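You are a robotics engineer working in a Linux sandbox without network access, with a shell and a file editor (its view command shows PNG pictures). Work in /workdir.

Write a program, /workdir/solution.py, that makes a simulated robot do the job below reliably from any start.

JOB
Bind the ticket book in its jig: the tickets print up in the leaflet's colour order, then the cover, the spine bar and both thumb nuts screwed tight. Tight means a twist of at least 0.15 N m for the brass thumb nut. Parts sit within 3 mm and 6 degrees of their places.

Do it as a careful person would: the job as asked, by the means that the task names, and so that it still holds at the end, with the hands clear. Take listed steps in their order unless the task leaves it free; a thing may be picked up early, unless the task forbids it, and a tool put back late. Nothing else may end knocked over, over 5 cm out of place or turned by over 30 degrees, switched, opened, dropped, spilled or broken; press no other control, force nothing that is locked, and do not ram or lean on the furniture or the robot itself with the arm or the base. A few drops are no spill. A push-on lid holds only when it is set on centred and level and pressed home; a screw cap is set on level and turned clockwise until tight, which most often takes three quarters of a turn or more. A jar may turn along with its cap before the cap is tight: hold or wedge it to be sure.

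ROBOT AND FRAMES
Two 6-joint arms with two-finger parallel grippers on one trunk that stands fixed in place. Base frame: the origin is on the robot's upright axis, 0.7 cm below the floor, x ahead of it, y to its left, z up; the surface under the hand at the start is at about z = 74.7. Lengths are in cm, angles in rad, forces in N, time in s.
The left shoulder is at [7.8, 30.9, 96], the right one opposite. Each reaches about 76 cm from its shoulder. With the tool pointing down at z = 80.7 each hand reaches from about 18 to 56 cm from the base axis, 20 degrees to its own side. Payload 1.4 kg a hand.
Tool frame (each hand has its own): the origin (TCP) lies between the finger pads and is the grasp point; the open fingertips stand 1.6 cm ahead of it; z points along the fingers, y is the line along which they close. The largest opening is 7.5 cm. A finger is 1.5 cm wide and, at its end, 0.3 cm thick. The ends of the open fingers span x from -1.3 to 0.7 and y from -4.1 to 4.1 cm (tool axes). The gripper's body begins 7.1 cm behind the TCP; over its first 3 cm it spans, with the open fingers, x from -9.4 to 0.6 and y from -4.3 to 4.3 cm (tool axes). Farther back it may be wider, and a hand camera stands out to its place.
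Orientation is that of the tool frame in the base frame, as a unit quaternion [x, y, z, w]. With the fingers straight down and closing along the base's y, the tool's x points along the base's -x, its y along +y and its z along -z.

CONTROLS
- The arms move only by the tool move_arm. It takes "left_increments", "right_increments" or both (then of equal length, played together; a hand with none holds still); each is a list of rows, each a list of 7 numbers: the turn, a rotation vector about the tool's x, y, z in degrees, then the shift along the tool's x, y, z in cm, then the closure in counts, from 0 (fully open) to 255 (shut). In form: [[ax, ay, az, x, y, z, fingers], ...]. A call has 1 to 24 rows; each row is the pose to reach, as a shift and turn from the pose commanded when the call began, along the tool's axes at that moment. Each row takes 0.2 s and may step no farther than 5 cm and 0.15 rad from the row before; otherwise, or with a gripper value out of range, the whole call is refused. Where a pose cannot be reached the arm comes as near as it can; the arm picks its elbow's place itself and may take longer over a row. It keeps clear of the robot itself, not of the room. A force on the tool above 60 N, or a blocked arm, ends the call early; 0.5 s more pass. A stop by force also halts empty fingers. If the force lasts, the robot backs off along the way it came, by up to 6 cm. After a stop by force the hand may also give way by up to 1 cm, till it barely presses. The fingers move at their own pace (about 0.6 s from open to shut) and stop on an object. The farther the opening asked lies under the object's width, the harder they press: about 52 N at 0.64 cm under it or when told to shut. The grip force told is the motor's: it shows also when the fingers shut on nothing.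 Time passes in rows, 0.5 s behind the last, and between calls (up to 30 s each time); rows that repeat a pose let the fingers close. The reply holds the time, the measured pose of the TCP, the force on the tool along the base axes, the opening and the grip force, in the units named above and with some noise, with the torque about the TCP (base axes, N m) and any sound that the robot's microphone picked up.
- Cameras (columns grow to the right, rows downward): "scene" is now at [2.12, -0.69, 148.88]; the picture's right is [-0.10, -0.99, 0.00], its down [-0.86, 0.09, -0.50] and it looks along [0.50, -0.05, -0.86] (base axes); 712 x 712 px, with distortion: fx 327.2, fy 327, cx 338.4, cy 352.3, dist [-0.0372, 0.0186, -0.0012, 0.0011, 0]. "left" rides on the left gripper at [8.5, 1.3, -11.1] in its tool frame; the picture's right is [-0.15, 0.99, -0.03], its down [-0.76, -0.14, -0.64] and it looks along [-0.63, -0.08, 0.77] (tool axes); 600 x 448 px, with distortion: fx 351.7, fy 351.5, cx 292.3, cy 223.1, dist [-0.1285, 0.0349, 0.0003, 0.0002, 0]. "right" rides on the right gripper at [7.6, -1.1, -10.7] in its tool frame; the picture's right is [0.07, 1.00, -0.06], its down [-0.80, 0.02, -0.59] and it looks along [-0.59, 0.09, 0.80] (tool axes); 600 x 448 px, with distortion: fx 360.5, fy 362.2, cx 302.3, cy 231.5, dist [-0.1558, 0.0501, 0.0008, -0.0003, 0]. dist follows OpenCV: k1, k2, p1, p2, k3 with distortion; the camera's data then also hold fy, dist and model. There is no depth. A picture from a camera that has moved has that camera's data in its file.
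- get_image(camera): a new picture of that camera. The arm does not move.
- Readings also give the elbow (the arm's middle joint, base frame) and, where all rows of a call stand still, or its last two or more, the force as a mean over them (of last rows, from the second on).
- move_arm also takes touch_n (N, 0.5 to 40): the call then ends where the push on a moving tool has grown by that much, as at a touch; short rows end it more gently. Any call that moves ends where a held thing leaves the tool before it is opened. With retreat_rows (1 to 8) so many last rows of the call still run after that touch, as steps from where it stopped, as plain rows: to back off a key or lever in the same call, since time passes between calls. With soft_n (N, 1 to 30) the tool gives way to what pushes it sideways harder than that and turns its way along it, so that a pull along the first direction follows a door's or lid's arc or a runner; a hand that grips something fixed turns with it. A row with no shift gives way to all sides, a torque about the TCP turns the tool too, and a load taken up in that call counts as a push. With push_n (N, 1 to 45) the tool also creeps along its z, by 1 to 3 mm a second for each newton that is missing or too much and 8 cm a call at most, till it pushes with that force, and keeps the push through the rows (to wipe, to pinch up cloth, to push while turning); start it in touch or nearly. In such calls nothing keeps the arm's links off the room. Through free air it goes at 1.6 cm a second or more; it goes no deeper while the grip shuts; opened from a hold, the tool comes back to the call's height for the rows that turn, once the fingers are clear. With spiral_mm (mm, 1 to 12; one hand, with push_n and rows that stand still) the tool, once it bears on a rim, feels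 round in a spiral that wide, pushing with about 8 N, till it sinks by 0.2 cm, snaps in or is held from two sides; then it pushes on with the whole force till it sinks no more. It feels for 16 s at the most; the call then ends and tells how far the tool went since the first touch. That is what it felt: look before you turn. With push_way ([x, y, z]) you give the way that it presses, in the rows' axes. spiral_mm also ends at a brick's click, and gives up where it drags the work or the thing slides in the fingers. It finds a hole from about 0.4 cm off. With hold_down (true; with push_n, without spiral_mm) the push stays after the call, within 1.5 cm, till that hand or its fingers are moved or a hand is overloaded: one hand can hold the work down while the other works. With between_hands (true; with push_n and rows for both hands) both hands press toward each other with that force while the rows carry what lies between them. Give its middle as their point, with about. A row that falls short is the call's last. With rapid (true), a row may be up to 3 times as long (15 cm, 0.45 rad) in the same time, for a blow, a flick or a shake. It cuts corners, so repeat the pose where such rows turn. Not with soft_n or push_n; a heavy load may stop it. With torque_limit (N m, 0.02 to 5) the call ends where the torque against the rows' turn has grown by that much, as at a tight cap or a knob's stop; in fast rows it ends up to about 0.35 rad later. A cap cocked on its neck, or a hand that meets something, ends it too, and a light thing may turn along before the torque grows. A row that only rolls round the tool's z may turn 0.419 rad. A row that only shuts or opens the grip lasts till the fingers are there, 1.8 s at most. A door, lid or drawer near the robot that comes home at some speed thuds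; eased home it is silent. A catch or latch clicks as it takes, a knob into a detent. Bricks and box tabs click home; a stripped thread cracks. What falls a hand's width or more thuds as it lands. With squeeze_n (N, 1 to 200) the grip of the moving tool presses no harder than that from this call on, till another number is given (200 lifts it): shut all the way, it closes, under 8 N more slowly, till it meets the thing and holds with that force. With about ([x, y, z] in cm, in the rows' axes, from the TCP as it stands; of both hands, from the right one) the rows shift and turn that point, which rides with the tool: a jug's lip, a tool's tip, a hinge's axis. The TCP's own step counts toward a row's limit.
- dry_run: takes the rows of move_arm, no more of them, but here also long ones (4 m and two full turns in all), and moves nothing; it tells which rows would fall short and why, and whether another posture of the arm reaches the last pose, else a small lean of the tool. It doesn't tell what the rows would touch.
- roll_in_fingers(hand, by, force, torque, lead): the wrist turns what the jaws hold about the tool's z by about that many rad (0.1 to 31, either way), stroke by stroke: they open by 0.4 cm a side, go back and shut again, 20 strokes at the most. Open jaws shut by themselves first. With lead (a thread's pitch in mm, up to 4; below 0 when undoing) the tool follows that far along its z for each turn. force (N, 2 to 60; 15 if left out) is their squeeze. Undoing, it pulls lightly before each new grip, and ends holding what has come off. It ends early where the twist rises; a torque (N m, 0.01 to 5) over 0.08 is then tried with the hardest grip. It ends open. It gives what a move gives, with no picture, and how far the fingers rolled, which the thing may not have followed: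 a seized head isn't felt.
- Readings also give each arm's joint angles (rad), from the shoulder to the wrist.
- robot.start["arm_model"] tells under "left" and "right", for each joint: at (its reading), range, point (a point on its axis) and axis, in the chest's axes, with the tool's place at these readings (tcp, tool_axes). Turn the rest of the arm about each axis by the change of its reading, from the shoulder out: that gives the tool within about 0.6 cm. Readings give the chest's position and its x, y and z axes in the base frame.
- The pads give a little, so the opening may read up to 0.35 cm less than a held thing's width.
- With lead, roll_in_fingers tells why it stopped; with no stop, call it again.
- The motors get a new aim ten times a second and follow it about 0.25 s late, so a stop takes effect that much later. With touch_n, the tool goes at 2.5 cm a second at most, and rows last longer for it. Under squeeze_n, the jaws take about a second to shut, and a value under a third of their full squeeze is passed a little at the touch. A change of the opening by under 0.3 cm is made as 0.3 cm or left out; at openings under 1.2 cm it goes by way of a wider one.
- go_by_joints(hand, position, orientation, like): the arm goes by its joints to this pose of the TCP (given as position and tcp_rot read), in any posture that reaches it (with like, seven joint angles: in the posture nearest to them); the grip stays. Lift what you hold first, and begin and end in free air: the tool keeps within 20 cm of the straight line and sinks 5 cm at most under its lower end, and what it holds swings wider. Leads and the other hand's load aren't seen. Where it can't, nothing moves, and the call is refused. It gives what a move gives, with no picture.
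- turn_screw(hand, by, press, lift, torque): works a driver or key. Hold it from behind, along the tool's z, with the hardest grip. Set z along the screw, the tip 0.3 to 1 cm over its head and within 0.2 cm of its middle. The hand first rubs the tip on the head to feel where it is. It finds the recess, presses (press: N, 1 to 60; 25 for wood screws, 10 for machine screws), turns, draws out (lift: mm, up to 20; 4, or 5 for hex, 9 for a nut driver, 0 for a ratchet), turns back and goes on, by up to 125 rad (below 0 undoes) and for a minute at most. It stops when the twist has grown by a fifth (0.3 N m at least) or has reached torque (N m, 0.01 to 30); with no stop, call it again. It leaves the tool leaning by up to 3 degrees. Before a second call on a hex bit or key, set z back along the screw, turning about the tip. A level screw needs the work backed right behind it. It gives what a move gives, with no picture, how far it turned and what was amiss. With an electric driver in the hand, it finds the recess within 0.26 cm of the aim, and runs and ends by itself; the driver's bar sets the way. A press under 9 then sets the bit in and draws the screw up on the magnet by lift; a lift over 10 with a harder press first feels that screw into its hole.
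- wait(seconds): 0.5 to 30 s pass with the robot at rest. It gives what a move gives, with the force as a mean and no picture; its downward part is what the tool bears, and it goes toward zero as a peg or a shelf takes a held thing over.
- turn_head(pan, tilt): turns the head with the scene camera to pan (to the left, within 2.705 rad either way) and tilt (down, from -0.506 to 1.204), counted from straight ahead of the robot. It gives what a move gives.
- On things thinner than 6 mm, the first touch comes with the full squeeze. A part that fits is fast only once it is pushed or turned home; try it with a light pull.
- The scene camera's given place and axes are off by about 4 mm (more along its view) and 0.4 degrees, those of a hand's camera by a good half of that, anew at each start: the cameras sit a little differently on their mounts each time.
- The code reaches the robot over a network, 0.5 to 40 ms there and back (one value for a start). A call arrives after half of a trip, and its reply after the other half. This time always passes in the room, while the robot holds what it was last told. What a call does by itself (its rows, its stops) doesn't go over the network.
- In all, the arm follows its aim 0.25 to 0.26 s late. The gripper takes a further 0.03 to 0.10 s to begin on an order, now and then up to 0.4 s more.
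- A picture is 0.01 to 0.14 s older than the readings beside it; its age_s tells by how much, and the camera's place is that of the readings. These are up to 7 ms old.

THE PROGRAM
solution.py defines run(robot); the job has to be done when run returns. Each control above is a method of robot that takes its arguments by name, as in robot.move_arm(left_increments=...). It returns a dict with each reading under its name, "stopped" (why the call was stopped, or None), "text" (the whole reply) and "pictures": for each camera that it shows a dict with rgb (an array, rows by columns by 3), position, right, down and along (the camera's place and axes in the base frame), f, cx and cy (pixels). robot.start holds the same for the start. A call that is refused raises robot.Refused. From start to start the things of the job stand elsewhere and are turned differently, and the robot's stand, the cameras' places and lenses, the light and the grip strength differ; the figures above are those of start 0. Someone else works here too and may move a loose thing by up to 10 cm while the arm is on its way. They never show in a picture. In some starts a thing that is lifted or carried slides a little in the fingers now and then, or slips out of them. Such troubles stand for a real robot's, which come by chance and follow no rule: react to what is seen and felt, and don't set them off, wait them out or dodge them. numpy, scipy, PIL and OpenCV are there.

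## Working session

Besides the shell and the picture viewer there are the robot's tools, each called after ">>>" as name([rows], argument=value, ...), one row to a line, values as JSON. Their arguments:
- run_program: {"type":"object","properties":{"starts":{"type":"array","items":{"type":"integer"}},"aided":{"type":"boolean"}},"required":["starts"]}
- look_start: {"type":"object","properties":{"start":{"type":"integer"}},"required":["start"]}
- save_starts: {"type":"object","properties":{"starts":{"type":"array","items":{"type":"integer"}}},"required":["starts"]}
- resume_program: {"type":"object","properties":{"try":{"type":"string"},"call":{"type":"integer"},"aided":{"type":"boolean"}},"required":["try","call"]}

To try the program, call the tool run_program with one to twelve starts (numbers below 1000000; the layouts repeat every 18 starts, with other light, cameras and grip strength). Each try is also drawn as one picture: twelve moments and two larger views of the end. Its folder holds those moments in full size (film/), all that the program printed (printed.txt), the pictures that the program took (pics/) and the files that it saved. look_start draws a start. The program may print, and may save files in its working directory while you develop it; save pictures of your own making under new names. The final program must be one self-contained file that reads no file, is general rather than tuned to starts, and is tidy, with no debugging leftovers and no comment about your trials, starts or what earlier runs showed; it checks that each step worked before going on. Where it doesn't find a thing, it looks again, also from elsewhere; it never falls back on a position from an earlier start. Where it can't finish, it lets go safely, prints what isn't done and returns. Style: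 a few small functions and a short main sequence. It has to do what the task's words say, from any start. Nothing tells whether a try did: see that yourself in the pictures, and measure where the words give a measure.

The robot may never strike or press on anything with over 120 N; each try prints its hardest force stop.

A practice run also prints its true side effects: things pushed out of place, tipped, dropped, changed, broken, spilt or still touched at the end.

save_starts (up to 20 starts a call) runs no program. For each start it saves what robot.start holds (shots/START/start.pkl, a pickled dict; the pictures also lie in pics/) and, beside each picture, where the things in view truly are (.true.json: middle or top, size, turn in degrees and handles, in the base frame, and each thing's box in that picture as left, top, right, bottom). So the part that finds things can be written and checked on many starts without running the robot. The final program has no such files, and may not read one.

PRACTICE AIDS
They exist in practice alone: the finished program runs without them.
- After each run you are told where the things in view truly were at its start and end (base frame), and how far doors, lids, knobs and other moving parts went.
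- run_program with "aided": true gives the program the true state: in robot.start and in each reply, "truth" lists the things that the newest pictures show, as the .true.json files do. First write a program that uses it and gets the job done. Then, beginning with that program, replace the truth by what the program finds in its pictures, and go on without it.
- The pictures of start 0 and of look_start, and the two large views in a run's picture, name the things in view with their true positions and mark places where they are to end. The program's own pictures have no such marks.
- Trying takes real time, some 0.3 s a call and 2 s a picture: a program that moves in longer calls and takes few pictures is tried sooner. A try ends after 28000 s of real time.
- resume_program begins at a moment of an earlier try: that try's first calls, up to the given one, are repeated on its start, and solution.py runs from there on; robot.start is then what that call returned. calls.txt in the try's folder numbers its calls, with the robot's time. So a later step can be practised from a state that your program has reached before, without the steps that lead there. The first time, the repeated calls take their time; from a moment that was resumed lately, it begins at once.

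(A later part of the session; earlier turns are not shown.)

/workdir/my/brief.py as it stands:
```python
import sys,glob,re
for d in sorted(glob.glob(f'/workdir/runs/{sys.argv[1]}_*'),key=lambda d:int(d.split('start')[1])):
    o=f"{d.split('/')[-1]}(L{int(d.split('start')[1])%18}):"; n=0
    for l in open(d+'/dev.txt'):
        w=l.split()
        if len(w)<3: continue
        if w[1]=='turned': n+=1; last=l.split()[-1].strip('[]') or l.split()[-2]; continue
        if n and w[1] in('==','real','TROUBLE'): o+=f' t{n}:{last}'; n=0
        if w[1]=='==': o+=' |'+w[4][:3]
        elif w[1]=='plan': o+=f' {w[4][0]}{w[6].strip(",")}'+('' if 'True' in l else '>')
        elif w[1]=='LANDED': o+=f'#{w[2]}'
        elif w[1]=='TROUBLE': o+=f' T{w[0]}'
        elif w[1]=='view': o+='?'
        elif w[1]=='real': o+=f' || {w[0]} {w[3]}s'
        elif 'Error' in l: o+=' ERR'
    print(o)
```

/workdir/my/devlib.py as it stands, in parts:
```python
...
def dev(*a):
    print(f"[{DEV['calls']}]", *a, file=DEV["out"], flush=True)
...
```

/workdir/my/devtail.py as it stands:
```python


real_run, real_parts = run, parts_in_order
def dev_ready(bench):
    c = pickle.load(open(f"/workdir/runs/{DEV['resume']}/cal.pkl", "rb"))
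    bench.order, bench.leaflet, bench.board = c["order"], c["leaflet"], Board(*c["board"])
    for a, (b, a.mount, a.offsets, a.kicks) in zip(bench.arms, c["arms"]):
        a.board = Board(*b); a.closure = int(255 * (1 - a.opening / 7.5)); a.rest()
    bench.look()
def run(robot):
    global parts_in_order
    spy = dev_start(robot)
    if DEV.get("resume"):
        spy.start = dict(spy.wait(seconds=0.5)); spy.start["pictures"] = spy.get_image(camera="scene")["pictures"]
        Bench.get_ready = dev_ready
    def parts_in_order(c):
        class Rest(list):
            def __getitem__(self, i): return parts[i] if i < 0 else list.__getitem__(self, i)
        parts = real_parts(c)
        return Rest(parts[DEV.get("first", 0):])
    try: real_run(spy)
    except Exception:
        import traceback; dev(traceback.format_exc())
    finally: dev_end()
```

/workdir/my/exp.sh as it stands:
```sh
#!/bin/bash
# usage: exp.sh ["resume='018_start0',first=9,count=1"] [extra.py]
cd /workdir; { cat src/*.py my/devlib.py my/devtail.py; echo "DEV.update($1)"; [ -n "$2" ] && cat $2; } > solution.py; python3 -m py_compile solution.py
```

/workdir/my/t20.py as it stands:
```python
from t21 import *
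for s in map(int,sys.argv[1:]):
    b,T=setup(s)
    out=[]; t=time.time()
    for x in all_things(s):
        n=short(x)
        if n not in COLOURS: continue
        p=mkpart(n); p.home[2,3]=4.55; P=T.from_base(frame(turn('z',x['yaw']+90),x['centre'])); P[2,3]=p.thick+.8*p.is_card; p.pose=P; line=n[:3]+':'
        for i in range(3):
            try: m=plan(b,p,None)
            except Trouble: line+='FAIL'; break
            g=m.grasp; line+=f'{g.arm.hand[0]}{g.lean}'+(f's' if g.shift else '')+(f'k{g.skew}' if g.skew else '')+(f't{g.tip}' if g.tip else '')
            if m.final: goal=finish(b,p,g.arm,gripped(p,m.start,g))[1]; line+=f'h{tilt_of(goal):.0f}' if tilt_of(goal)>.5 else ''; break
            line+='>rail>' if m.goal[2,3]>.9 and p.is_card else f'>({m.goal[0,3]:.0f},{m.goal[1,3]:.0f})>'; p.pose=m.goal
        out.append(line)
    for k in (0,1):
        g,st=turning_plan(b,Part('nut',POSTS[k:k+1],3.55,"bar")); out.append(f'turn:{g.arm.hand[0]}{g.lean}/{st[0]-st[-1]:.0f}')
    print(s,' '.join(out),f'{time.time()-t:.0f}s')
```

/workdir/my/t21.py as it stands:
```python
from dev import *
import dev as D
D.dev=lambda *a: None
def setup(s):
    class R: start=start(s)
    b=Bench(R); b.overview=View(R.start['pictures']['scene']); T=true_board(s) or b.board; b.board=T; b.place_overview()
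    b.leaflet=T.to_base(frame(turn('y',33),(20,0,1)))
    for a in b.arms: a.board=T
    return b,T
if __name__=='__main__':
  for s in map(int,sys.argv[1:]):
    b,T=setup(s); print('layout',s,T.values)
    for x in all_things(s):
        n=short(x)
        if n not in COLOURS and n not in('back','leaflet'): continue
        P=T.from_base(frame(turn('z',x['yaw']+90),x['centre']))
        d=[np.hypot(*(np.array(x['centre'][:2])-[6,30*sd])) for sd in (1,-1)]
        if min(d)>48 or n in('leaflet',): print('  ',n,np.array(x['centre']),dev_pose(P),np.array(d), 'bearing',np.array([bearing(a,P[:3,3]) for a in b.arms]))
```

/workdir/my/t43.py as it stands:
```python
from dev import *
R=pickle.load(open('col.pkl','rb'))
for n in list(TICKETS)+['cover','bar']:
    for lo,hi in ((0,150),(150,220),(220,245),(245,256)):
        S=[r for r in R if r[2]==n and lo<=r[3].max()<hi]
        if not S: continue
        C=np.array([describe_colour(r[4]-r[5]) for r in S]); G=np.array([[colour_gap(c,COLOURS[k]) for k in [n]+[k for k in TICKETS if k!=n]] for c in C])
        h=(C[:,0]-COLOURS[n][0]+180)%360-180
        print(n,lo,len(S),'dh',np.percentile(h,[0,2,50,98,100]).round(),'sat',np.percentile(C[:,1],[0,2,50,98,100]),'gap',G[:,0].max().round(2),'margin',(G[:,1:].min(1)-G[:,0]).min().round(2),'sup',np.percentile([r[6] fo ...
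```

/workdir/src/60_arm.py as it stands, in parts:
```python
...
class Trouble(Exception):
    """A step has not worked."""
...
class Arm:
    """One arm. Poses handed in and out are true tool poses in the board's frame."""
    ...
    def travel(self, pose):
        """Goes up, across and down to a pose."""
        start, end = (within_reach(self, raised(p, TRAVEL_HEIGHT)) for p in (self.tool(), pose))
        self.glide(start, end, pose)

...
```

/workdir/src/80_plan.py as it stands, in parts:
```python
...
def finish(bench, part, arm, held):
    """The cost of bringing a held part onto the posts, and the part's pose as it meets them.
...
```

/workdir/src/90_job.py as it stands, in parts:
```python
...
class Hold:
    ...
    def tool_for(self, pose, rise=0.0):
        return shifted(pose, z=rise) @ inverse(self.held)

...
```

```bash
cd /workdir/my; sed -i "s/if n not in COLOURS: continue/if n not in COLOURS or n=='back': continue/" t20.py; cat t19.py; timeout 400 python3 t19.py | cut -c1-150 | tail -45; python3 t43.py | awk '{print $1,$2,$3,$(NF-7),$(NF-6),$(NF-5),$(NF-4)}' | tr '\n' ';'
```

```text
from dev import *
import dev as D
D.dev=lambda *a: print(*a[1:],end=' ')
for s in SH:
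    v=View(start(s)['pictures']['scene']); B=find_board(v); t=time.time(); print(s,end=' '); r=read_leaflet(v,B); print(r and ''.join(n[0] for n in r[0]),round(time.time()-t,1))
a=np.array(DEV['leaf']).reshape(-1,7,3); print(np.percentile(a,[15,50,85],axis=0)[...,:2].transpose(1,2,0).reshape(7,6))
0 [56.91 -6.57 75.45  0.87 34.62] 0.88 [1.07 0.92 0.46 0.31 0.24 1.02 0.83] roygbpp 0.4
1 [ 57.51  -4.75  78.25 -16.6   30.93] 0.78 [0.49 1.38 6.26 2.56 0.22 1.01 0.64] None 0.4
2 [63.66 14.23 77.76 -3.11 41.37] 0.93 [0.17 0.3  0.29 0.89 0.44 0.87 0.47] roygbpp 0.3
3 [ 72.37   2.47  75.68 -11.6   40.62] 0.9 [0.88 0.71 0.49 0.05 0.16 1.06 0.82] roygbpp 0.3
4 [ 67.19 -15.82  74.19  -4.69  28.26] 0.71 [0.78 0.41 3.45 3.43 0.48 0.58 1.6 ] None 0.4
5 [57.53  0.55 75.76 -4.59 36.81] 0.94 [1.14 0.8  0.49 0.41 0.44 1.1  1.  ] roygbpp 0.4
6 [66.91 -6.37 76.51  3.04 29.88] 0.93 [0.13 0.27 0.2  0.49 0.21 0.76 0.41] roygbpp 0.3
7 [65.8  19.13 75.41  3.18 37.74] 0.92 [0.71 0.77 0.63 0.36 0.11 0.89 0.7 ] roygbpp 0.3
8 [64.9   8.17 74.16  3.11 37.38] 0.84 [0.16 0.32 0.36 0.88 4.2  0.6  0.39] None 0.3
9 [63.94 -5.49 75.16 16.64 31.5 ] 0.88 [0.25 0.21 0.19 0.88 0.28 0.82 0.31] roygbpp 0.3
10 [59.18 16.01 77.    6.06 36.12] 0.92 [0.62 0.48 0.28 0.71 0.36 1.19 0.8 ] roygbpp 0.3
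11 [ 68.38 -21.11  75.98  -1.31  32.19] 0.93 [1.05 0.91 0.65 0.19 0.15 1.   0.79] roygbpp 0.3
12 [60.78  2.12 75.68 16.81 34.74] 0.93 [0.93 0.67 0.33 0.37 0.27 0.94 0.79] roygbpp 0.4
13 [ 67.71 -12.63  74.72  -0.38  23.88] 0.75 [0.35 0.44 1.75 2.8  0.29 0.81 5.01] None 0.3
14 [58.67 23.77 76.68 -7.2  42.18] 0.89 [0.85 1.   0.63 0.08 0.09 0.78 0.91] roygbpp 0.3
15 [ 66.5    5.63  74.42 -13.79  33.63] 0.85 [0.47 0.44 0.57 0.61 5.03 0.81 0.48] None 0.3
16 [ 65.06  -0.37  76.15 -15.78  43.74] 0.77 [0.21 0.21 0.2  0.71 3.76 3.18 3.49] None 0.3
17 [62.34  6.81 75.21 -7.34 40.62] 0.92 [0.58 0.58 0.43 0.36 0.13 0.91 0.66] roygbpp 0.3
18 [59.13 -7.87 74.14  2.29 35.07] 0.74 [0.35 0.4  0.43 6.38 0.24 0.87 0.46] None 0.3
19 [60.62 -6.39 76.5  -8.26 25.44] 0.58 [0.73 2.84 4.1  6.53 0.34 0.75 5.91] None 0.3
20 [67.06 13.2  74.97  0.97 38.19] 0.57 [6.77 6.28 0.6  0.73 6.05 7.16 0.68] None 0.4
21 [72.24  2.43 75.67 -9.87 39.93] 0.91 [0.67 0.66 0.45 0.35 0.12 0.91 0.77] roygbpp 0.4
22 [ 63.2  -12.86  75.77 -14.97  33.69] 0.69 [0.24 0.51 5.3  5.59 0.21 1.05 0.51] None 0.4
23 [59.01  0.13 74.7  -4.62 33.81] 0.93 [0.11 0.16 0.24 0.49 0.39 0.49 0.24] roygbpp 0.4
24 [67.27 -5.4  77.01  2.61 28.62] 0.93 [0.45 0.45 0.37 0.36 0.07 0.85 0.45] roygbpp 0.4
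25 [68.29 20.21 74.42  1.72 29.07] 0.89 [0.36 0.35 0.31 0.46 6.85 0.76 0.53] None 0.4
26 [64.48  9.42 74.15  2.55 31.26] 0.87 [0.64 0.5  0.3  0.53 4.76 0.61 0.37] None 0.4
27 [62.38 -6.31 75.18 15.8  33.18] 0.93 [0.42 0.44 0.24 0.71 0.3  0.81 0.4 ] roygbpp 0.4
28 [61.67 16.85 75.14  4.31 29.07] 0.74 [0.65 0.45 0.55 1.31 0.91 0.9  4.18] None 0.4
29 [ 68.9  -20.26  74.73  -2.09  29.25] 0.93 [1.02 0.86 0.4  0.3  0.25 0.98 0.84] roygbpp 0.4
30 [60.41  2.03 76.46 16.3  36.18] 0.91 [0.53 0.46 0.41 0.5  0.71 0.71 0.73] roygbpp 0.4
31 [ 63.77 -11.27  77.51  -3.94  25.38] 0.76 [0.88 0.71 0.71 0.98 0.14 1.24 0.78] roygbpp 0.4
32 [64.03 23.6  73.63 -9.73 28.62] 0.84 [0.6  0.44 0.16 0.48 4.87 0.61 0.06] None 0.4
33 [ 64.52   7.    75.94 -13.71  38.25] 0.93 [0.76 0.71 0.44 0.33 0.13 1.01 0.73] roygbpp 0.4
34 [ 66.13   0.73  76.2  -15.02  37.62] 0.88 [0.34 0.37 0.5  0.41 0.11 0.28 0.6 ] roygbpp 0.4
35 [62.9   5.29 76.25 -3.49 39.06] 0.63 [0.95 1.12 1.97 3.1  0.2  1.16 2.72] None 0.4
39 [ 72.24   2.17  76.73 -10.98  36.18] 0.93 [0.18 0.29 0.3  0.74 0.37 1.02 0.44] roygbpp 0.4
57 [ 73.98   1.35  75.68 -11.14  31.62] 0.93 [0.37 0.43 0.36 0.68 0.14 0.99 0.55] roygbpp 0.4
[[ -10.86   -4.62   -0.3     0.63    0.7     0.77]
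 [  25.78   30.19   33.2     0.65    0.74    0.82]
 [  50.32   52.39   53.8     0.48    0.7     0.77]
 [ 104.64  131.12  136.02    0.13    0.38    0.41]
 [-158.66 -155.53 -142.27    0.07    0.48    0.5 ]
 [ -89.14  -86.58  -82.21    0.29    0.32    0.35]
 [ -27.67  -22.51  -14.44    0.18    0.27    0.29]]
blue 0 140 gap 0.88 margin 4.06;blue 150 269 1.29 margin 3.4 sup;blue 220 44 1.03 margin 3.75 sup;blue 245 8 gap 0.64 margin 4.66;green 0 319 gap 1.02 margin 4.11;green 150 145 gap 1.08 margin 3.8;green 220 3 gap 1.01 margin 3.76;green 245 6 gap 1.02 margin 3.92;orange 0 87 0.85 margin 0.93 sup;orange 150 309 gap 1.68 margin 0.52;orange 220 52 gap 1.69 margin 0.56;orange 245 48 gap 1.8 margin 0.05;pink 0 56 gap 1.23 margin 0.91;pink 150 310 gap 1.39 margin -0.23;pink 220 60 1.58 margin 0.65 sup;pink 245 16 gap 2.51 margin 1.51;purple 0 177 gap 1.44 margin 1.49;purple 150 209 gap 1.55 margin 0.55;purple 220 20 gap 0.7 margin 2.4;purple 245 27 gap 0.88 margin 1.88;red 0 154 gap 0.84 margin 1.61;red 150 364 gap 1.21 margin 0.2;red 220 13 1.06 margin 0.37 sup;red 245 8 0.9 margin 0.74 sup;yellow 0 61 gap 0.76 margin 0.6;yellow 150 353 gap 0.8 margin 0.34;yellow 220 43 gap 1.04 margin 0.62;yellow 245 35 1.55 margin 0.34 sup;cover 0 334 gap 0.78 margin -0.05;cover 150 149 gap 0.95 margin -0.45;cover 220 2 gap 0.84 margin -0.21;bar 0 499 gap 1.51 margin -1.0;bar 150 4 2.36 margin -1.24 sup;
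```

```bash
cd /workdir; cat > my/x2.py <<'EOF'

_land, _send = land, Arm.send
def land(bench):
    part = bench.hold.part
    if not part.is_card and not getattr(part, "dropped", 0):
        part.dropped = 1
        hold = bench.hold; arm = hold.arm
        rng = np.random.default_rng(int(abs(arm.q[0]) * 1e6))
        _, goal = finish(bench, part, arm, hold.held)
        real, rows = arm.robot.move_arm, []
        arm.play, play = (lambda path, **o: rows.extend(path)), arm.play
        arm.travel(hold.tool_for(goal, 1.6)); del arm.play
        left = [int(len(rows) * rng.uniform(0.3, 1.0)) - 1]
        dev("DROP at row", left[0], "of", len(rows))
        class R:
            def __getattr__(s, n): return getattr(bench.robot, n)
            def move_arm(s, **k):
                for row in k[arm.hand + "_increments"]:
                    left[0] -= 1
                    if left[0] < 0: row[6] = arm.closure = 160
                return real(**k)
        arm.robot = R()
        try: arm.travel(hold.tool_for(goal, 1.6))
        finally: arm.robot = bench.robot
        raise Trouble("dropped on purpose")
    return _land(bench)
EOF
my/exp.sh "most=9" my/x2.py
```

```text
(no output)
```

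>>> run_program(starts=[13,17,19,20,23,26,28,30,32,33,34,36], aided=true)

```text
start 13: the program ran to its end; ended at 1889 s after 1396 calls; force stops 0; side effects: none; picture: runs/030_start13/film.png
truly, at the start (base frame, cm): red gift ticket middle [54.7, 24.3, 75.3], turned -109.0 degrees; orange gift ticket middle [35.7, -34.8, 75.3], turned 81.0 degrees; yellow gift ticket middle [49.5, -21.7, 75.3], turned 85.0 degrees; green gift ticket middle [47.5, -37.0, 75.3], turned -82.0 degrees; blue gift ticket middle [43.3, 25.9, 75.3], turned -94.0 degrees; purple gift ticket middle [53.5, 9.6, 75.3], turned 96.0 degrees; pink gift ticket middle [37.8, -20.5, 75.3], turned 105.0 degrees; ticket book cover middle [41.3, 10.9, 75.4], turned -97.0 degrees; spine bar middle [61.1, 4.9, 74.8], turned -87.0 degrees; brass thumb nut middle [31.3, 8.0, 74.9], turned -162.0 degrees; brass thumb nut middle [35.8, -12.8, 74.9], turned -134.0 degrees; grey project board middle [44.0, -5.4, 74.7], turned -97.0 degrees; ticket book back middle [48.9, -6.0, 76.9], turned -97.0 degrees
truly, at the end (base frame, cm): red gift ticket middle [48.9, -6.0, 75.6], turned -98.0 degrees; orange gift ticket middle [48.9, -6.0, 75.8], turned -97.0 degrees; yellow gift ticket middle [49.0, -6.0, 76.0], turned -98.0 degrees; green gift ticket middle [48.9, -6.0, 76.2], turned -98.0 degrees; blue gift ticket middle [48.9, -6.0, 76.4], turned -98.0 degrees; purple gift ticket middle [48.9, -6.0, 76.6], turned -98.0 degrees; pink gift ticket middle [48.9, -6.0, 76.7], turned -97.0 degrees; ticket book cover middle [48.9, -6.0, 77.0], turned -98.0 degrees; spine bar middle [50.8, -6.3, 77.5], turned 82.0 degrees; brass thumb nut middle [50.3, -9.8, 78.4], turned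 -37.0 degrees; brass thumb nut middle [51.2, -2.7, 78.4], turned -102.0 degrees
Trying again: the purple doesn't lie as it did.
Trying again: dropped on purpose.
Trying again: dropped on purpose.
Trying again: dropped on purpose.

start 17: the program ran to its end; ended at 1904 s after 1323 calls; force stops 0; side effects: none; picture: runs/030_start17/film.png
truly, at the start (base frame, cm): red gift ticket middle [37.7, -7.2, 75.7], turned -103.0 degrees; orange gift ticket middle [36.5, -21.8, 75.7], turned 95.0 degrees; yellow gift ticket middle [40.1, 24.0, 75.7], turned 89.0 degrees; green gift ticket middle [49.6, -8.4, 75.7], turned 85.0 degrees; blue gift ticket middle [52.2, 23.4, 75.7], turned 99.0 degrees; purple gift ticket middle [48.6, -23.4, 75.7], turned -98.0 degrees; pink gift ticket middle [53.3, 38.3, 75.7], turned 65.0 degrees; ticket book cover middle [41.5, 39.1, 75.8], turned -89.0 degrees; spine bar middle [28.4, 8.3, 75.3], turned -103.0 degrees; brass thumb nut middle [54.0, 15.1, 75.3], turned 17.0 degrees; brass thumb nut middle [28.7, -22.2, 75.3], turned 159.0 degrees; grey project board middle [43.7, 8.0, 75.1], turned -94.0 degrees; ticket book back middle [48.6, 7.6, 77.3], turned -94.0 degrees
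truly, at the end (base frame, cm): red gift ticket middle [48.6, 7.5, 76.0], turned -95.0 degrees; orange gift ticket middle [48.7, 7.5, 76.2], turned -95.0 degrees; yellow gift ticket middle [48.6, 7.6, 76.4], turned -94.0 degrees; green gift ticket middle [48.6, 7.6, 76.6], turned -94.0 degrees; blue gift ticket middle [48.6, 7.5, 76.7], turned -94.0 degrees; purple gift ticket middle [48.6, 7.5, 76.9], turned -94.0 degrees; pink gift ticket middle [48.6, 7.5, 77.1], turned -94.0 degrees; ticket book cover middle [48.7, 7.5, 77.3], turned -94.0 degrees; spine bar middle [50.5, 7.5, 77.9], turned 86.0 degrees; brass thumb nut middle [50.8, 11.0, 78.7], turned 35.0 degrees; brass thumb nut middle [50.2, 3.9, 78.7], turned 29.0 degrees
Trying again: stopped in row 8 (left hand): the held thing left the tool; the commanded pose is now the measured one.
Trying again: dropped on purpose.
Trying again: the bar doesn't lie as it did.
Trying again: dropped on purpose.
Trying again: dropped on purpose.

start 19: the program ran to its end; ended at 2259 s after 1639 calls; force stops 0; side effects: none; picture: runs/030_start19/film.png
truly, at the start (base frame, cm): red gift ticket middle [31.0, -19.8, 76.3], turned 78.0 degrees; orange gift ticket middle [40.8, -35.7, 76.3], turned -95.0 degrees; yellow gift ticket middle [47.8, 24.7, 76.3], turned -74.0 degrees; green gift ticket middle [29.8, -34.6, 76.3], turned -85.0 degrees; blue gift ticket middle [35.4, 26.1, 76.3], turned -98.0 degrees; purple gift ticket middle [46.1, 10.0, 76.3], turned 96.0 degrees; pink gift ticket middle [34.2, 11.7, 76.3], turned 83.0 degrees; ticket book cover middle [42.9, -21.1, 76.3], turned -90.0 degrees; spine bar middle [22.4, -22.2, 75.8], turned -112.0 degrees; brass thumb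 nut middle [53.1, 2.5, 75.9], turned 91.0 degrees; brass thumb nut middle [51.5, -8.0, 75.9], turned -148.0 degrees; grey project board middle [36.9, -4.8, 75.6], turned -96.0 degrees; ticket book back middle [41.7, -5.3, 77.8], turned -96.0 degrees; ticket book leaflet middle [70.1, -7.2, 87.7], turned -105.0 degrees
truly, at the end (base frame, cm): red gift ticket middle [41.8, -5.2, 76.5], turned -96.0 degrees; orange gift ticket middle [41.8, -5.3, 76.7], turned -96.0 degrees; yellow gift ticket middle [41.8, -5.3, 76.9], turned -96.0 degrees; green gift ticket middle [41.7, -5.3, 77.1], turned -96.0 degrees; blue gift ticket middle [41.8, -5.3, 77.3], turned -96.0 degrees; purple gift ticket middle [41.8, -5.2, 77.5], turned -96.0 degrees; pink gift ticket middle [41.7, -5.2, 77.7], turned -96.0 degrees; ticket book cover middle [41.8, -5.3, 77.9], turned -96.0 degrees; spine bar middle [43.6, -5.5, 78.4], turned -96.0 degrees; brass thumb nut middle [43.2, -9.0, 79.3], turned 97.0 degrees; brass thumb nut middle [44.0, -2.0, 79.3], turned -143.0 degrees; grey project board middle [36.9, -4.8, 75.6], turned -96.0 degrees; ticket book back middle [41.8, -5.2, 77.8], turned -96.0 degrees
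Trying again: dropped on purpose.
Trying again: the bar isn't between the fingers.
Trying again: the bar isn't between the fingers.
Trying again: the bar is nowhere to be seen.
Trying again: dropped on purpose.
Trying again: dropped on purpose.

start 20: the program ran to its end; ended at 3083 s after 2832 calls; force stops 0; side effects: tbook back was pushed out of place; picture: runs/030_start20/film.png
truly, at the start (base frame, cm): red gift ticket middle [38.2, -22.6, 76.5], turned -90.0 degrees; orange gift ticket middle [39.1, -8.7, 76.5], turned 88.0 degrees; yellow gift ticket middle [54.1, 20.4, 76.5], turned 91.0 degrees; green gift ticket middle [50.7, -9.9, 76.5], turned -102.0 degrees; blue gift ticket middle [48.9, -23.6, 76.5], turned 99.0 degrees; purple gift ticket middle [43.9, 36.7, 76.5], turned -115.0 degrees; pink gift ticket middle [55.6, 35.5, 76.5], turned -102.0 degrees; ticket book cover middle [42.6, 21.9, 76.5], turned -89.0 degrees; spine bar middle [55.6, -11.3, 76.0], turned 76.0 degrees; brass thumb nut middle [39.3, 39.7, 76.1], turned 95.0 degrees; brass thumb nut middle [29.3, -28.6, 76.1], turned 120.0 degrees; grey project board middle [45.2, 6.2, 75.9], turned -96.0 degrees; ticket book back middle [50.0, 5.7, 78.0], turned -96.0 degrees
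truly, at the end (base frame, cm): red gift ticket middle [57.9, 4.3, 75.9], turned -64.0 degrees; orange gift ticket middle [57.9, 4.3, 76.1], turned -65.0 degrees; yellow gift ticket middle [57.8, 4.3, 76.3], turned -65.0 degrees; green gift ticket middle [57.9, 4.4, 76.5], turned -65.0 degrees; blue gift ticket middle [57.9, 4.4, 76.7], turned -65.0 degrees; purple gift ticket middle [57.9, 4.3, 76.9], turned -65.0 degrees; pink gift ticket middle [57.9, 4.3, 77.1], turned -64.0 degrees; ticket book cover middle [57.9, 4.3, 77.3], turned -64.0 degrees; spine bar middle [59.6, 5.1, 77.8], turned 115.0 degrees; brass thumb nut middle [58.1, 8.2, 79.2], turned 63.0 degrees; brass thumb nut middle [61.0, 2.0, 78.6], turned -49.0 degrees; ticket book back middle [57.9, 4.3, 77.2], turned -65.0 degrees; grey project board middle [45.2, 6.2, 75.9], turned -96.0 degrees; ticket book leaflet middle [76.1, 13.2, 87.9], turned -93.0 degrees
Trying again: dropped on purpose.
Trying again: dropped on purpose.
Trying again: dropped on purpose.
Trying again: the nut doesn't go onto the posts.
Trying again: the nut isn't on its post.
Trying again: the nut isn't on its post.
Trying again: the nut is nowhere to be seen.
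Trying again: the nut is nowhere to be seen.
Trying again: the nut is nowhere to be seen.

start 23: the program ran to its end; ended at 2256 s after 2032 calls; force stops 0; side effects: none; picture: runs/030_start23/film.png
truly, at the start (base frame, cm): red gift ticket middle [48.2, 22.1, 76.0], turned 75.0 degrees; orange gift ticket middle [36.2, 22.1, 76.0], turned -114.0 degrees; yellow gift ticket middle [46.5, -38.8, 76.0], turned 52.0 degrees; green gift ticket middle [47.2, 7.5, 76.0], turned -116.0 degrees; blue gift ticket middle [46.8, -24.2, 76.0], turned 62.0 degrees; purple gift ticket middle [35.8, 7.4, 76.0], turned 78.0 degrees; pink gift ticket middle [34.8, -23.0, 76.0], turned 119.0 degrees; ticket book cover middle [34.3, -38.2, 76.0], turned 63.0 degrees; spine bar middle [26.9, 11.1, 75.5], turned -53.0 degrees; brass thumb nut middle [54.3, 12.4, 75.6], turned -61.0 degrees; brass thumb nut middle [28.9, 3.3, 75.6], turned -39.0 degrees; grey project board middle [39.9, -8.0, 75.4], turned -91.0 degrees; ticket book back middle [44.8, -8.1, 77.5], turned -91.0 degrees; pack of backing boards middle [55.8, 59.8, 75.0], turned -4.0 degrees
truly, at the end (base frame, cm): red gift ticket middle [44.8, -8.0, 76.2], turned -92.0 degrees; orange gift ticket middle [44.8, -8.1, 76.4], turned -92.0 degrees; yellow gift ticket middle [44.8, -8.1, 76.6], turned -92.0 degrees; green gift ticket middle [44.8, -8.1, 76.8], turned -92.0 degrees; blue gift ticket middle [44.8, -8.1, 77.0], turned -92.0 degrees; purple gift ticket middle [44.9, -8.1, 77.2], turned -92.0 degrees; pink gift ticket middle [44.8, -8.1, 77.4], turned -92.0 degrees; ticket book cover middle [44.8, -8.1, 77.6], turned -91.0 degrees; spine bar middle [46.6, -8.1, 78.1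], turned -92.0 degrees; brass thumb nut middle [46.7, -4.6, 79.0], turned -41.0 degrees; brass thumb nut middle [46.5, -11.6, 79.0], turned 51.0 degrees; grey project board middle [39.9, -8.0, 75.4], turned -91.0 degrees; ticket book back middle [44.8, -8.1, 77.5], turned -92.0 degrees
Trying again: the yellow doesn't lie as it did.
Trying again: dropped on purpose.
Trying again: the bar is nowhere to be seen.
Trying again: the bar doesn't go onto the posts.
Trying again: the bar doesn't go onto the posts.
Trying again: dropped on purpose.
Trying again: the nut isn't between the fingers.
Trying again: dropped on purpose.

start 26: the program ran to its end; ended at 1651 s after 1221 calls; force stops 0; side effects: none; picture: runs/030_start26/film.png
truly, at the start (base frame, cm): red gift ticket middle [48.3, 30.5, 74.8], turned -104.0 degrees; orange gift ticket middle [37.8, 14.7, 74.8], turned -110.0 degrees; yellow gift ticket middle [36.7, 29.6, 74.8], turned -73.0 degrees; green gift ticket middle [50.9, -14.6, 74.8], turned -72.0 degrees; blue gift ticket middle [39.8, -15.2, 74.8], turned -101.0 degrees; purple gift ticket middle [49.6, 16.2, 74.8], turned 99.0 degrees; pink gift ticket middle [40.3, -30.1, 74.8], turned 73.0 degrees; ticket book cover middle [51.4, -29.6, 74.9], turned -91.0 degrees; spine bar middle [26.3, 5.6, 74.1], turned -69.0 degrees; brass thumb nut middle [29.4, 21.9, 74.4], turned -158.0 degrees; brass thumb nut middle [56.5, -13.0, 74.4], turned 50.0 degrees; grey project board middle [43.0, 0.1, 74.2], turned -87.0 degrees; ticket book back middle [47.8, 0.3, 76.4], turned -87.0 degrees; ticket book leaflet middle [74.2, 9.5, 86.3], turned -86.0 degrees
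truly, at the end (base frame, cm): red gift ticket middle [47.7, 0.3, 75.1], turned -87.0 degrees; orange gift ticket middle [47.7, 0.4, 75.2], turned -87.0 degrees; yellow gift ticket middle [47.8, 0.3, 75.4], turned -87.0 degrees; green gift ticket middle [47.7, 0.3, 75.6], turned -87.0 degrees; blue gift ticket middle [47.7, 0.3, 75.8], turned -87.0 degrees; purple gift ticket middle [47.7, 0.3, 76.0], turned -87.0 degrees; pink gift ticket middle [47.7, 0.3, 76.2], turned -87.0 degrees; ticket book cover middle [47.7, 0.3, 76.4], turned -87.0 degrees; spine bar middle [49.5, 0.4, 76.9], turned -87.0 degrees; brass thumb nut middle [61.2, -0.2, 73.8], turned -141.0 degrees; brass thumb nut middle [49.7, -3.0, 77.8], turned -25.0 degrees; ticket book back middle [47.7, 0.3, 76.4], turned -87.0 degrees; grey project board middle [43.0, 0.1, 74.2], turned -87.0 degrees; ticket book leaflet middle [74.2, 9.5, 86.3], turned -86.0 degrees
Trying again: the bar doesn't lie as it did.
Trying again: the bar doesn't lie as it did.
Trying again: dropped on purpose.
Trying again: the bar doesn't lie as it did.
Trying again: dropped on purpose.
Trying again: the nut isn't between the fingers.
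Trying again: dropped on purpose.
Trying again: no hand can bring the nut to the posts.
Trying again: no hand can bring the nut to the posts.

start 28: the program ran to its end; ended at 1660 s after 1293 calls; force stops 0; side effects: none; picture: runs/030_start28/film.png
truly, at the start (base frame, cm): red gift ticket middle [43.5, 42.1, 76.5], turned 68.0 degrees; orange gift ticket middle [37.6, -2.5, 76.5], turned 118.0 degrees; yellow gift ticket middle [45.0, 28.5, 76.5], turned 112.0 degrees; green gift ticket middle [48.0, -0.9, 76.5], turned 94.0 degrees; blue gift ticket middle [39.2, -16.5, 76.5], turned 119.0 degrees; purple gift ticket middle [49.3, -14.8, 76.5], turned -105.0 degrees; pink gift ticket middle [32.4, 41.0, 76.5], turned 95.0 degrees; ticket book cover middle [34.7, 26.9, 76.5], turned 81.0 degrees; spine bar middle [32.3, 12.0, 76.0], turned 80.0 degrees; brass thumb nut middle [32.2, -8.8, 76.1], turned 170.0 degrees; brass thumb nut middle [36.1, 16.8, 76.1], turned -40.0 degrees; grey project board middle [40.0, 12.9, 75.9], turned -84.0 degrees; ticket book back middle [44.5, 13.4, 78.0], turned -84.0 degrees
truly, at the end (base frame, cm): red gift ticket middle [44.6, 13.4, 76.7], turned -84.0 degrees; orange gift ticket middle [44.6, 13.4, 76.9], turned -84.0 degrees; yellow gift ticket middle [44.6, 13.4, 77.1], turned -84.0 degrees; green gift ticket middle [44.6, 13.4, 77.2], turned -84.0 degrees; blue gift ticket middle [44.6, 13.4, 77.4], turned -84.0 degrees; purple gift ticket middle [44.6, 13.4, 77.6], turned -84.0 degrees; pink gift ticket middle [44.5, 13.4, 77.8], turned -84.0 degrees; ticket book cover middle [44.6, 13.4, 78.0], turned -84.0 degrees; spine bar middle [46.3, 13.6, 78.5], turned 96.0 degrees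; brass thumb nut middle [46.6, 10.3, 79.3], turned -105.0 degrees; brass thumb nut middle [46.0, 16.9, 79.3], turned -137.0 degrees; grey project board middle [40.0, 12.9, 75.9], turned -84.0 degrees; ticket book back middle [44.5, 13.4, 77.9], turned -84.0 degrees
Trying again: the blue can't be lined up with the posts.
Trying again: the blue can't be lined up with the posts.
Trying again: dropped on purpose.
Trying again: dropped on purpose.
Trying again: dropped on purpose.

start 30: the program ran to its end; ended at 1957 s after 1520 calls; force stops 0; side effects: none; picture: runs/030_start30/film.png
truly, at the start (base frame, cm): red gift ticket middle [37.2, -17.0, 76.0], turned -82.0 degrees; orange gift ticket middle [44.7, 41.9, 76.0], turned -89.0 degrees; yellow gift ticket middle [33.2, 41.1, 76.0], turned -92.0 degrees; green gift ticket middle [36.8, -3.1, 76.0], turned -51.0 degrees; blue gift ticket middle [48.9, -16.5, 76.0], turned -68.0 degrees; purple gift ticket middle [45.9, 27.3, 76.0], turned 102.0 degrees; pink gift ticket middle [34.4, 26.5, 76.0], turned 122.0 degrees; ticket book cover middle [48.4, -2.3, 76.1], turned 97.0 degrees; spine bar middle [33.0, 10.5, 75.6], turned -94.0 degrees; brass thumb nut middle [51.8, 24.1, 75.7], turned -54.0 degrees; brass thumb nut middle [26.3, 8.1, 75.7], turned 106.0 degrees; grey project board middle [39.9, 12.3, 75.4], turned -86.0 degrees; ticket book back middle [44.6, 12.6, 77.5], turned -86.0 degrees; ticket book leaflet middle [72.0, 4.8, 87.5], turned -74.0 degrees
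truly, at the end (base frame, cm): red gift ticket middle [44.6, 12.6, 76.3], turned -87.0 degrees; orange gift ticket middle [44.6, 12.6, 76.4], turned -86.0 degrees; yellow gift ticket middle [44.6, 12.6, 76.6], turned -87.0 degrees; green gift ticket middle [44.6, 12.6, 76.8], turned -86.0 degrees; blue gift ticket middle [44.5, 12.5, 77.0], turned -87.0 degrees; purple gift ticket middle [44.6, 12.6, 77.2], turned -86.0 degrees; pink gift ticket middle [44.6, 12.6, 77.4], turned -86.0 degrees; ticket book cover middle [44.6, 12.6, 77.6], turned -86.0 degrees; spine bar middle [46.3, 12.7, 78.1], turned -86.0 degrees; brass thumb nut middle [46.6, 9.4, 78.9], turned -85.0 degrees; brass thumb nut middle [46.1, 16.1, 78.9], turned 1.0 degrees; grey project board middle [39.9, 12.3, 75.4], turned -86.0 degrees; ticket book back middle [44.6, 12.6, 77.5], turned -87.0 degrees
Trying again: dropped on purpose.
Trying again: dropped on purpose.
Trying again: dropped on purpose.
Trying again: the nut isn't between the fingers.

start 32: the program ran to its end; ended at 1056 s after 786 calls; force stops 0; side effects: tbook back was pushed out of place; tbook nut0 is still touched; picture: runs/030_start32/film.png
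truly, at the start (base frame, cm): red gift ticket middle [49.8, -4.8, 76.0], turned 99.0 degrees; orange gift ticket middle [38.3, -5.5, 76.0], turned -71.0 degrees; yellow gift ticket middle [39.8, -20.1, 76.0], turned -91.0 degrees; green gift ticket middle [45.7, 39.4, 76.0], turned -83.0 degrees; blue gift ticket middle [35.8, 24.1, 76.0], turned -114.0 degrees; purple gift ticket middle [50.8, -19.4, 76.0], turned -82.0 degrees; pink gift ticket middle [35.2, 38.7, 76.0], turned -68.0 degrees; ticket book cover middle [46.9, 25.5, 76.0], turned -75.0 degrees; spine bar middle [57.0, -7.9, 75.5], turned 100.0 degrees; brass thumb nut middle [35.0, 2.6, 75.6], turned 135.0 degrees; brass thumb nut middle [39.8, 39.2, 75.6], turned -180.0 degrees; grey project board middle [41.5, 9.5, 75.4], turned -85.0 degrees; ticket book back middle [46.2, 9.9, 77.5], turned -85.0 degrees; ticket book leaflet middle [71.3, 22.2, 87.5], turned -97.0 degrees
truly, at the end (base frame, cm): red gift ticket middle [22.8, 47.3, 92.0], turned -119.0 degrees; orange gift ticket middle [22.9, 47.4, 92.1], turned -119.0 degrees; yellow gift ticket middle [23.1, 47.4, 92.2], turned -119.0 degrees; green gift ticket middle [23.1, 47.4, 92.4], turned -119.0 degrees; blue gift ticket middle [23.2, 47.4, 92.6], turned -119.0 degrees; purple gift ticket middle [23.3, 47.4, 92.8], turned -119.0 degrees; ticket book cover middle [23.5, 47.5, 93.1], turned -119.0 degrees; spine bar middle [25.0, 46.5, 92.8], turned -119.0 degrees; brass thumb nut middle [24.0, 43.8, 94.7], turned -71.0 degrees; brass thumb nut middle [43.4, 34.7, 75.6], turned 162.0 degrees; ticket book back middle [23.5, 47.5, 93.0], turned -119.0 degrees; grey project board middle [41.5, 9.5, 75.4], turned -85.0 degrees
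Trying again: dropped on purpose.
Trying again: dropped on purpose.
Stopped: 0.010000000000000009 is not a number from 0.02 to 5. Not done: nut, nut.

start 33: the program ran to its end; ended at 1506 s after 1089 calls; force stops 0; side effects: none; picture: runs/030_start33/film.png
truly, at the start (base frame, cm): red gift ticket middle [42.7, 34.6, 75.6], turned -82.0 degrees; orange gift ticket middle [38.4, -23.2, 75.6], turned 87.0 degrees; yellow gift ticket middle [41.3, 20.4, 75.6], turned -82.0 degrees; green gift ticket middle [50.0, -10.0, 75.6], turned 93.0 degrees; blue gift ticket middle [53.3, 33.9, 75.6], turned 107.0 degrees; purple gift ticket middle [52.7, 19.5, 75.6], turned 90.0 degrees; pink gift ticket middle [48.9, -24.2, 75.6], turned 86.0 degrees; ticket book cover middle [39.6, -8.7, 75.7], turned -97.0 degrees; spine bar middle [55.5, -16.2, 75.2], turned 85.0 degrees; brass thumb nut middle [42.2, 4.3, 75.3], turned -128.0 degrees; brass thumb nut middle [31.3, 2.9, 75.3], turned -73.0 degrees; grey project board middle [44.6, 5.5, 75.0], turned -95.0 degrees; ticket book back middle [49.2, 5.2, 77.1], turned -95.0 degrees
truly, at the end (base frame, cm): red gift ticket middle [49.3, 5.2, 75.9], turned -95.0 degrees; orange gift ticket middle [49.3, 5.2, 76.0], turned -95.0 degrees; yellow gift ticket middle [49.3, 5.2, 76.2], turned -95.0 degrees; green gift ticket middle [49.3, 5.2, 76.4], turned -95.0 degrees; blue gift ticket middle [49.3, 5.2, 76.6], turned -95.0 degrees; purple gift ticket middle [49.3, 5.2, 76.8], turned -95.0 degrees; pink gift ticket middle [49.3, 5.2, 77.0], turned -95.0 degrees; ticket book cover middle [49.3, 5.2, 77.2], turned -95.0 degrees; spine bar middle [51.1, 5.0, 77.7], turned 85.0 degrees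; brass thumb nut middle [51.3, 8.4, 78.5], turned -176.0 degrees; brass thumb nut middle [50.8, 1.7, 78.5], turned -81.0 degrees; grey project board middle [44.6, 5.6, 75.0], turned -95.0 degrees
Trying again: dropped on purpose.
Trying again: dropped on purpose.
Trying again: dropped on purpose.

start 34: the program ran to its end; ended at 1817 s after 1314 calls; force stops 0; side effects: none; picture: runs/030_start34/film.png
truly, at the start (base frame, cm): red gift ticket middle [40.8, -37.3, 74.9], turned -108.0 degrees; orange gift ticket middle [41.8, 6.5, 74.9], turned -79.0 degrees; yellow gift ticket middle [51.7, -23.8, 74.9], turned 91.0 degrees; green gift ticket middle [52.1, 6.5, 74.9], turned -73.0 degrees; blue gift ticket middle [52.9, 20.3, 74.9], turned -104.0 degrees; purple gift ticket middle [41.1, 20.4, 74.9], turned 106.0 degrees; pink gift ticket middle [40.8, -23.4, 74.9], turned -100.0 degrees; ticket book cover middle [51.4, -37.0, 75.0], turned -106.0 degrees; spine bar middle [40.4, -13.1, 74.5], turned -174.0 degrees; brass thumb nut middle [41.3, -9.4, 74.6], turned -86.0 degrees; brass thumb nut middle [58.5, -1.1, 74.6], turned -174.0 degrees; grey project board middle [45.2, -8.4, 74.3], turned -91.0 degrees; ticket book back middle [49.9, -8.4, 76.4], turned -91.0 degrees
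truly, at the end (base frame, cm): red gift ticket middle [49.9, -8.4, 75.2], turned -91.0 degrees; orange gift ticket middle [49.9, -8.4, 75.3], turned -91.0 degrees; yellow gift ticket middle [49.9, -8.4, 75.5], turned -92.0 degrees; green gift ticket middle [49.9, -8.5, 75.7], turned -92.0 degrees; blue gift ticket middle [49.9, -8.4, 75.9], turned -91.0 degrees; purple gift ticket middle [49.9, -8.5, 76.1], turned -91.0 degrees; pink gift ticket middle [50.0, -8.4, 76.3], turned -92.0 degrees; ticket book cover middle [50.0, -8.4, 76.5], turned -92.0 degrees; spine bar middle [51.7, -8.4, 77.0], turned -91.0 degrees; brass thumb nut middle [51.8, -5.1, 77.8], turned -48.0 degrees; brass thumb nut middle [51.6, -11.8, 77.8], turned -2.0 degrees
Trying again: the pink doesn't lie as it did.
Trying again: dropped on purpose.
Trying again: dropped on purpose.
Trying again: dropped on purpose.

start 36: the program ran to its end; ended at 1266 s after 947 calls; force stops 0; side effects: none; picture: runs/030_start36/film.png
truly, at the start (base frame, cm): red gift ticket middle [34.9, -36.6, 76.4], turned 72.0 degrees; orange gift ticket middle [44.8, 21.0, 76.4], turned 87.0 degrees; yellow gift ticket middle [44.7, 7.4, 76.4], turned 78.0 degrees; green gift ticket middle [46.4, -22.2, 76.4], turned -84.0 degrees; blue gift ticket middle [33.7, 20.9, 76.4], turned -103.0 degrees; purple gift ticket middle [34.5, 7.6, 76.4], turned -100.0 degrees; pink gift ticket middle [34.6, -21.9, 76.4], turned -86.0 degrees; ticket book cover middle [46.4, -36.2, 76.4], turned -114.0 degrees; spine bar middle [31.4, -4.8, 76.0], turned 36.0 degrees; brass thumb nut middle [27.6, -29.9, 76.1], turned 155.0 degrees; brass thumb nut middle [25.7, 14.0, 76.1], turned 69.0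 degrees; grey project board middle [38.6, -7.5, 75.8], turned -89.0 degrees; ticket book back middle [43.2, -7.4, 77.9], turned -89.0 degrees; pack of backing boards middle [51.0, 63.6, 75.5], turned -11.0 degrees; ticket book leaflet middle [67.4, -7.3, 87.9], turned -90.0 degrees
truly, at the end (base frame, cm): red gift ticket middle [43.2, -7.4, 76.6], turned -89.0 degrees; orange gift ticket middle [43.2, -7.4, 76.8], turned -90.0 degrees; yellow gift ticket middle [43.1, -7.3, 77.0], turned -90.0 degrees; green gift ticket middle [43.2, -7.3, 77.2], turned -89.0 degrees; blue gift ticket middle [43.2, -7.4, 77.4], turned -90.0 degrees; purple gift ticket middle [43.2, -7.4, 77.6], turned -90.0 degrees; pink gift ticket middle [43.2, -7.4, 77.7], turned -89.0 degrees; ticket book cover middle [43.2, -7.4, 77.9], turned -90.0 degrees; spine bar middle [45.0, -7.4, 78.4], turned 90.0 degrees; brass thumb nut middle [45.0, -10.7, 79.2], turned 116.0 degrees; brass thumb nut middle [44.9, -4.0, 79.2], turned 24.0 degrees; grey project board middle [38.6, -7.5, 75.8], turned -89.0 degrees; ticket book back middle [43.2, -7.4, 77.9], turned -89.0 degrees
Trying again: dropped on purpose.
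Trying again: dropped on purpose.
Trying again: dropped on purpose.
```

```bash
cd /workdir; python3 my/brief.py 030
```

```text
030_start13(L13): |red l-25#1 |ora r-5#0 |yel r-5#0 |gre r-5#0 |blu l25#0 |pur l15> r-5 T[372] r5#0 |pin r-5#0 |cov r-19#0 |bar l29> r-5 T[640] r-5> r-5#0 |nut r5 T[776] r5> r5#0 t20:0.35 |nut r15 T[1119] r15#0 t19:0.42 || [1396] 4320s
030_start17(L17): |red l-5#0 |ora r-25#0 |yel l5#0 |gre r-5> l5 T[251] l5#0 |blu l5#0 |pur r-31#0 |pin l5#0 |cov l5#0 |bar l5 T[536] l5 T[572] l5#0 |nut r-25 T[638] l15#0 t19:0.41 |nut l-5 T[918] l5 l-38> l5#0 t23:0.45 || [1323] 5137s
030_start19(L1): |red r5#0 |ora r5#0 |yel l-12#0 |gre r5#0 |blu l-12#0 |pur l5> l-12#0 |pin l-12#0 |cov r5#0 |bar r5 T[484]? r5> T[580]?? r15> T[690]???? T[935]?? r-5> r5#0 |nut r-12 T[1065] l-19#0 t18:0.41 |nut r-12 T[1325] r-5#0 t23:0.46 || [1639] 4381s
030_start20(L2): |red r-25#0 |ora l-5#0 |yel l5#0 |gre r-25#0 |blu r-25#0 |pur l5#0 |pin l5#0 |cov l5#0 |bar r-31 T[486] r-31#0 |nut r-19 T[607] r-19#0 t28:0.46 |nut l5 T[1012] l-12 t18:0.06 T[1525] l5#0 t2:0.05 T[1632] l5> l5#7 t10:-0.05 T[2070] T[2358] T[2584] T[2832] ERR ERR || [2832] 8101s
030_start23(L5): |red l-19#0 |ora l-19#0 |yel r5 T[151] r15#0 |gre r-19#0 |blu r15#0 |pur l5> r-5#0 |pin r5#0 |cov r5#0 |bar r25 T[456]? T[659] r5> r5 T[1066] r5 T[1472] r5#0 |nut l-25 T[1556] r5#0 t14:0.37 |nut l-31 T[1770] l-31 T[1810] l-25#0 t16:0.36 || [2030] 4685s
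030_start26(L8): |red l-12#0 |ora l-12#0 |yel l-12#0 |gre r15#0 |blu r-12#0 |pur l5> l-12#0 |pin r25#0 |cov r15#0 |bar l5> T[446] l-5> T[456] r5> r15 T[514] l-5> T[546] r5> r15#0 |nut l-19 T[646] r-19#0 t24:0.41 |nut l25 T[1086] l15 T[1192] l5 T[1215] l5 T[1221] ERR ERR || [1221] 3784s
030_start28(L10): |red l5#0 |ora l5#0 |yel l5#0 |gre r-5> l5#0 |blu r-31 T[381] r-31 T[451] r-31#0 |pur r-31#0 |pin l5#0 |cov l5#0 |bar l5 T[676] l5#0 |nut r-25 T[777] l15#0 t17:0.37 |nut l5 T[1044] l5> l5#0 t18:0.37 || [1293] 3500s
030_start30(L12): |red r-25#0 |ora l5#0 |yel l5#0 |gre l5#0 |blu r-25#0 |pur l5#0 |pin l5#0 |cov r-5> l5#0 |bar l5 T[466] l5#0 |nut l5 T[544] l-19#0 t81:0.23 |nut l5 T[1086] l5> T[1226] l5> l5#0 t26:0.27 || [1520] 4918s
030_start32(L14): |red r-12> l15#0 |ora l-5#0 |yel r-31#0 |gre l5#0 |blu l5#0 |pur r-31#0 |pin l5#0 |cov l5#0 |bar r25> l5 T[483] l5#0 |nut l5 T[566] l5#0 t18:0.2 || [785] 1964s
030_start33(L15): |red l5#0 |ora r-25#0 |yel l5#0 |gre r-5> r-25#0 |blu l5#0 |pur l5#0 |pin r-25#0 |cov l-12#0 |bar r-31 T[471] l5> l5#0 |nut l5 T[580] l-38> l5#0 t16:0.33 |nut l5 T[878] l5#0 t17:0.47 || [1089] 3266s
030_start34(L16): |red r5#0 |ora r-12#0 |yel r5#0 |gre l-31#0 |blu l-31#0 |pur l5> r5#0 |pin r5 T[408] r-5#0 |cov r5#0 |bar r5 T[557] r5> r5#0 |nut r5 T[721] r-31#0 t17:0.43 |nut?? r5> r15 T[1027] r15#0 t21:0.47 || [1314] 3429s
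030_start36(L0): |red r5#0 |ora l-19#0 |yel l-19#0 |gre r5#0 |blu l-19#0 |pur r-5#0 |pin r5#0 |cov r5#0 |bar r5 T[437] r5> r5#0 |nut r5 T[536] r5#0 t14:0.42 |nut l15 T[740] r5#0 t15:0.4 || [947] 2562s
```

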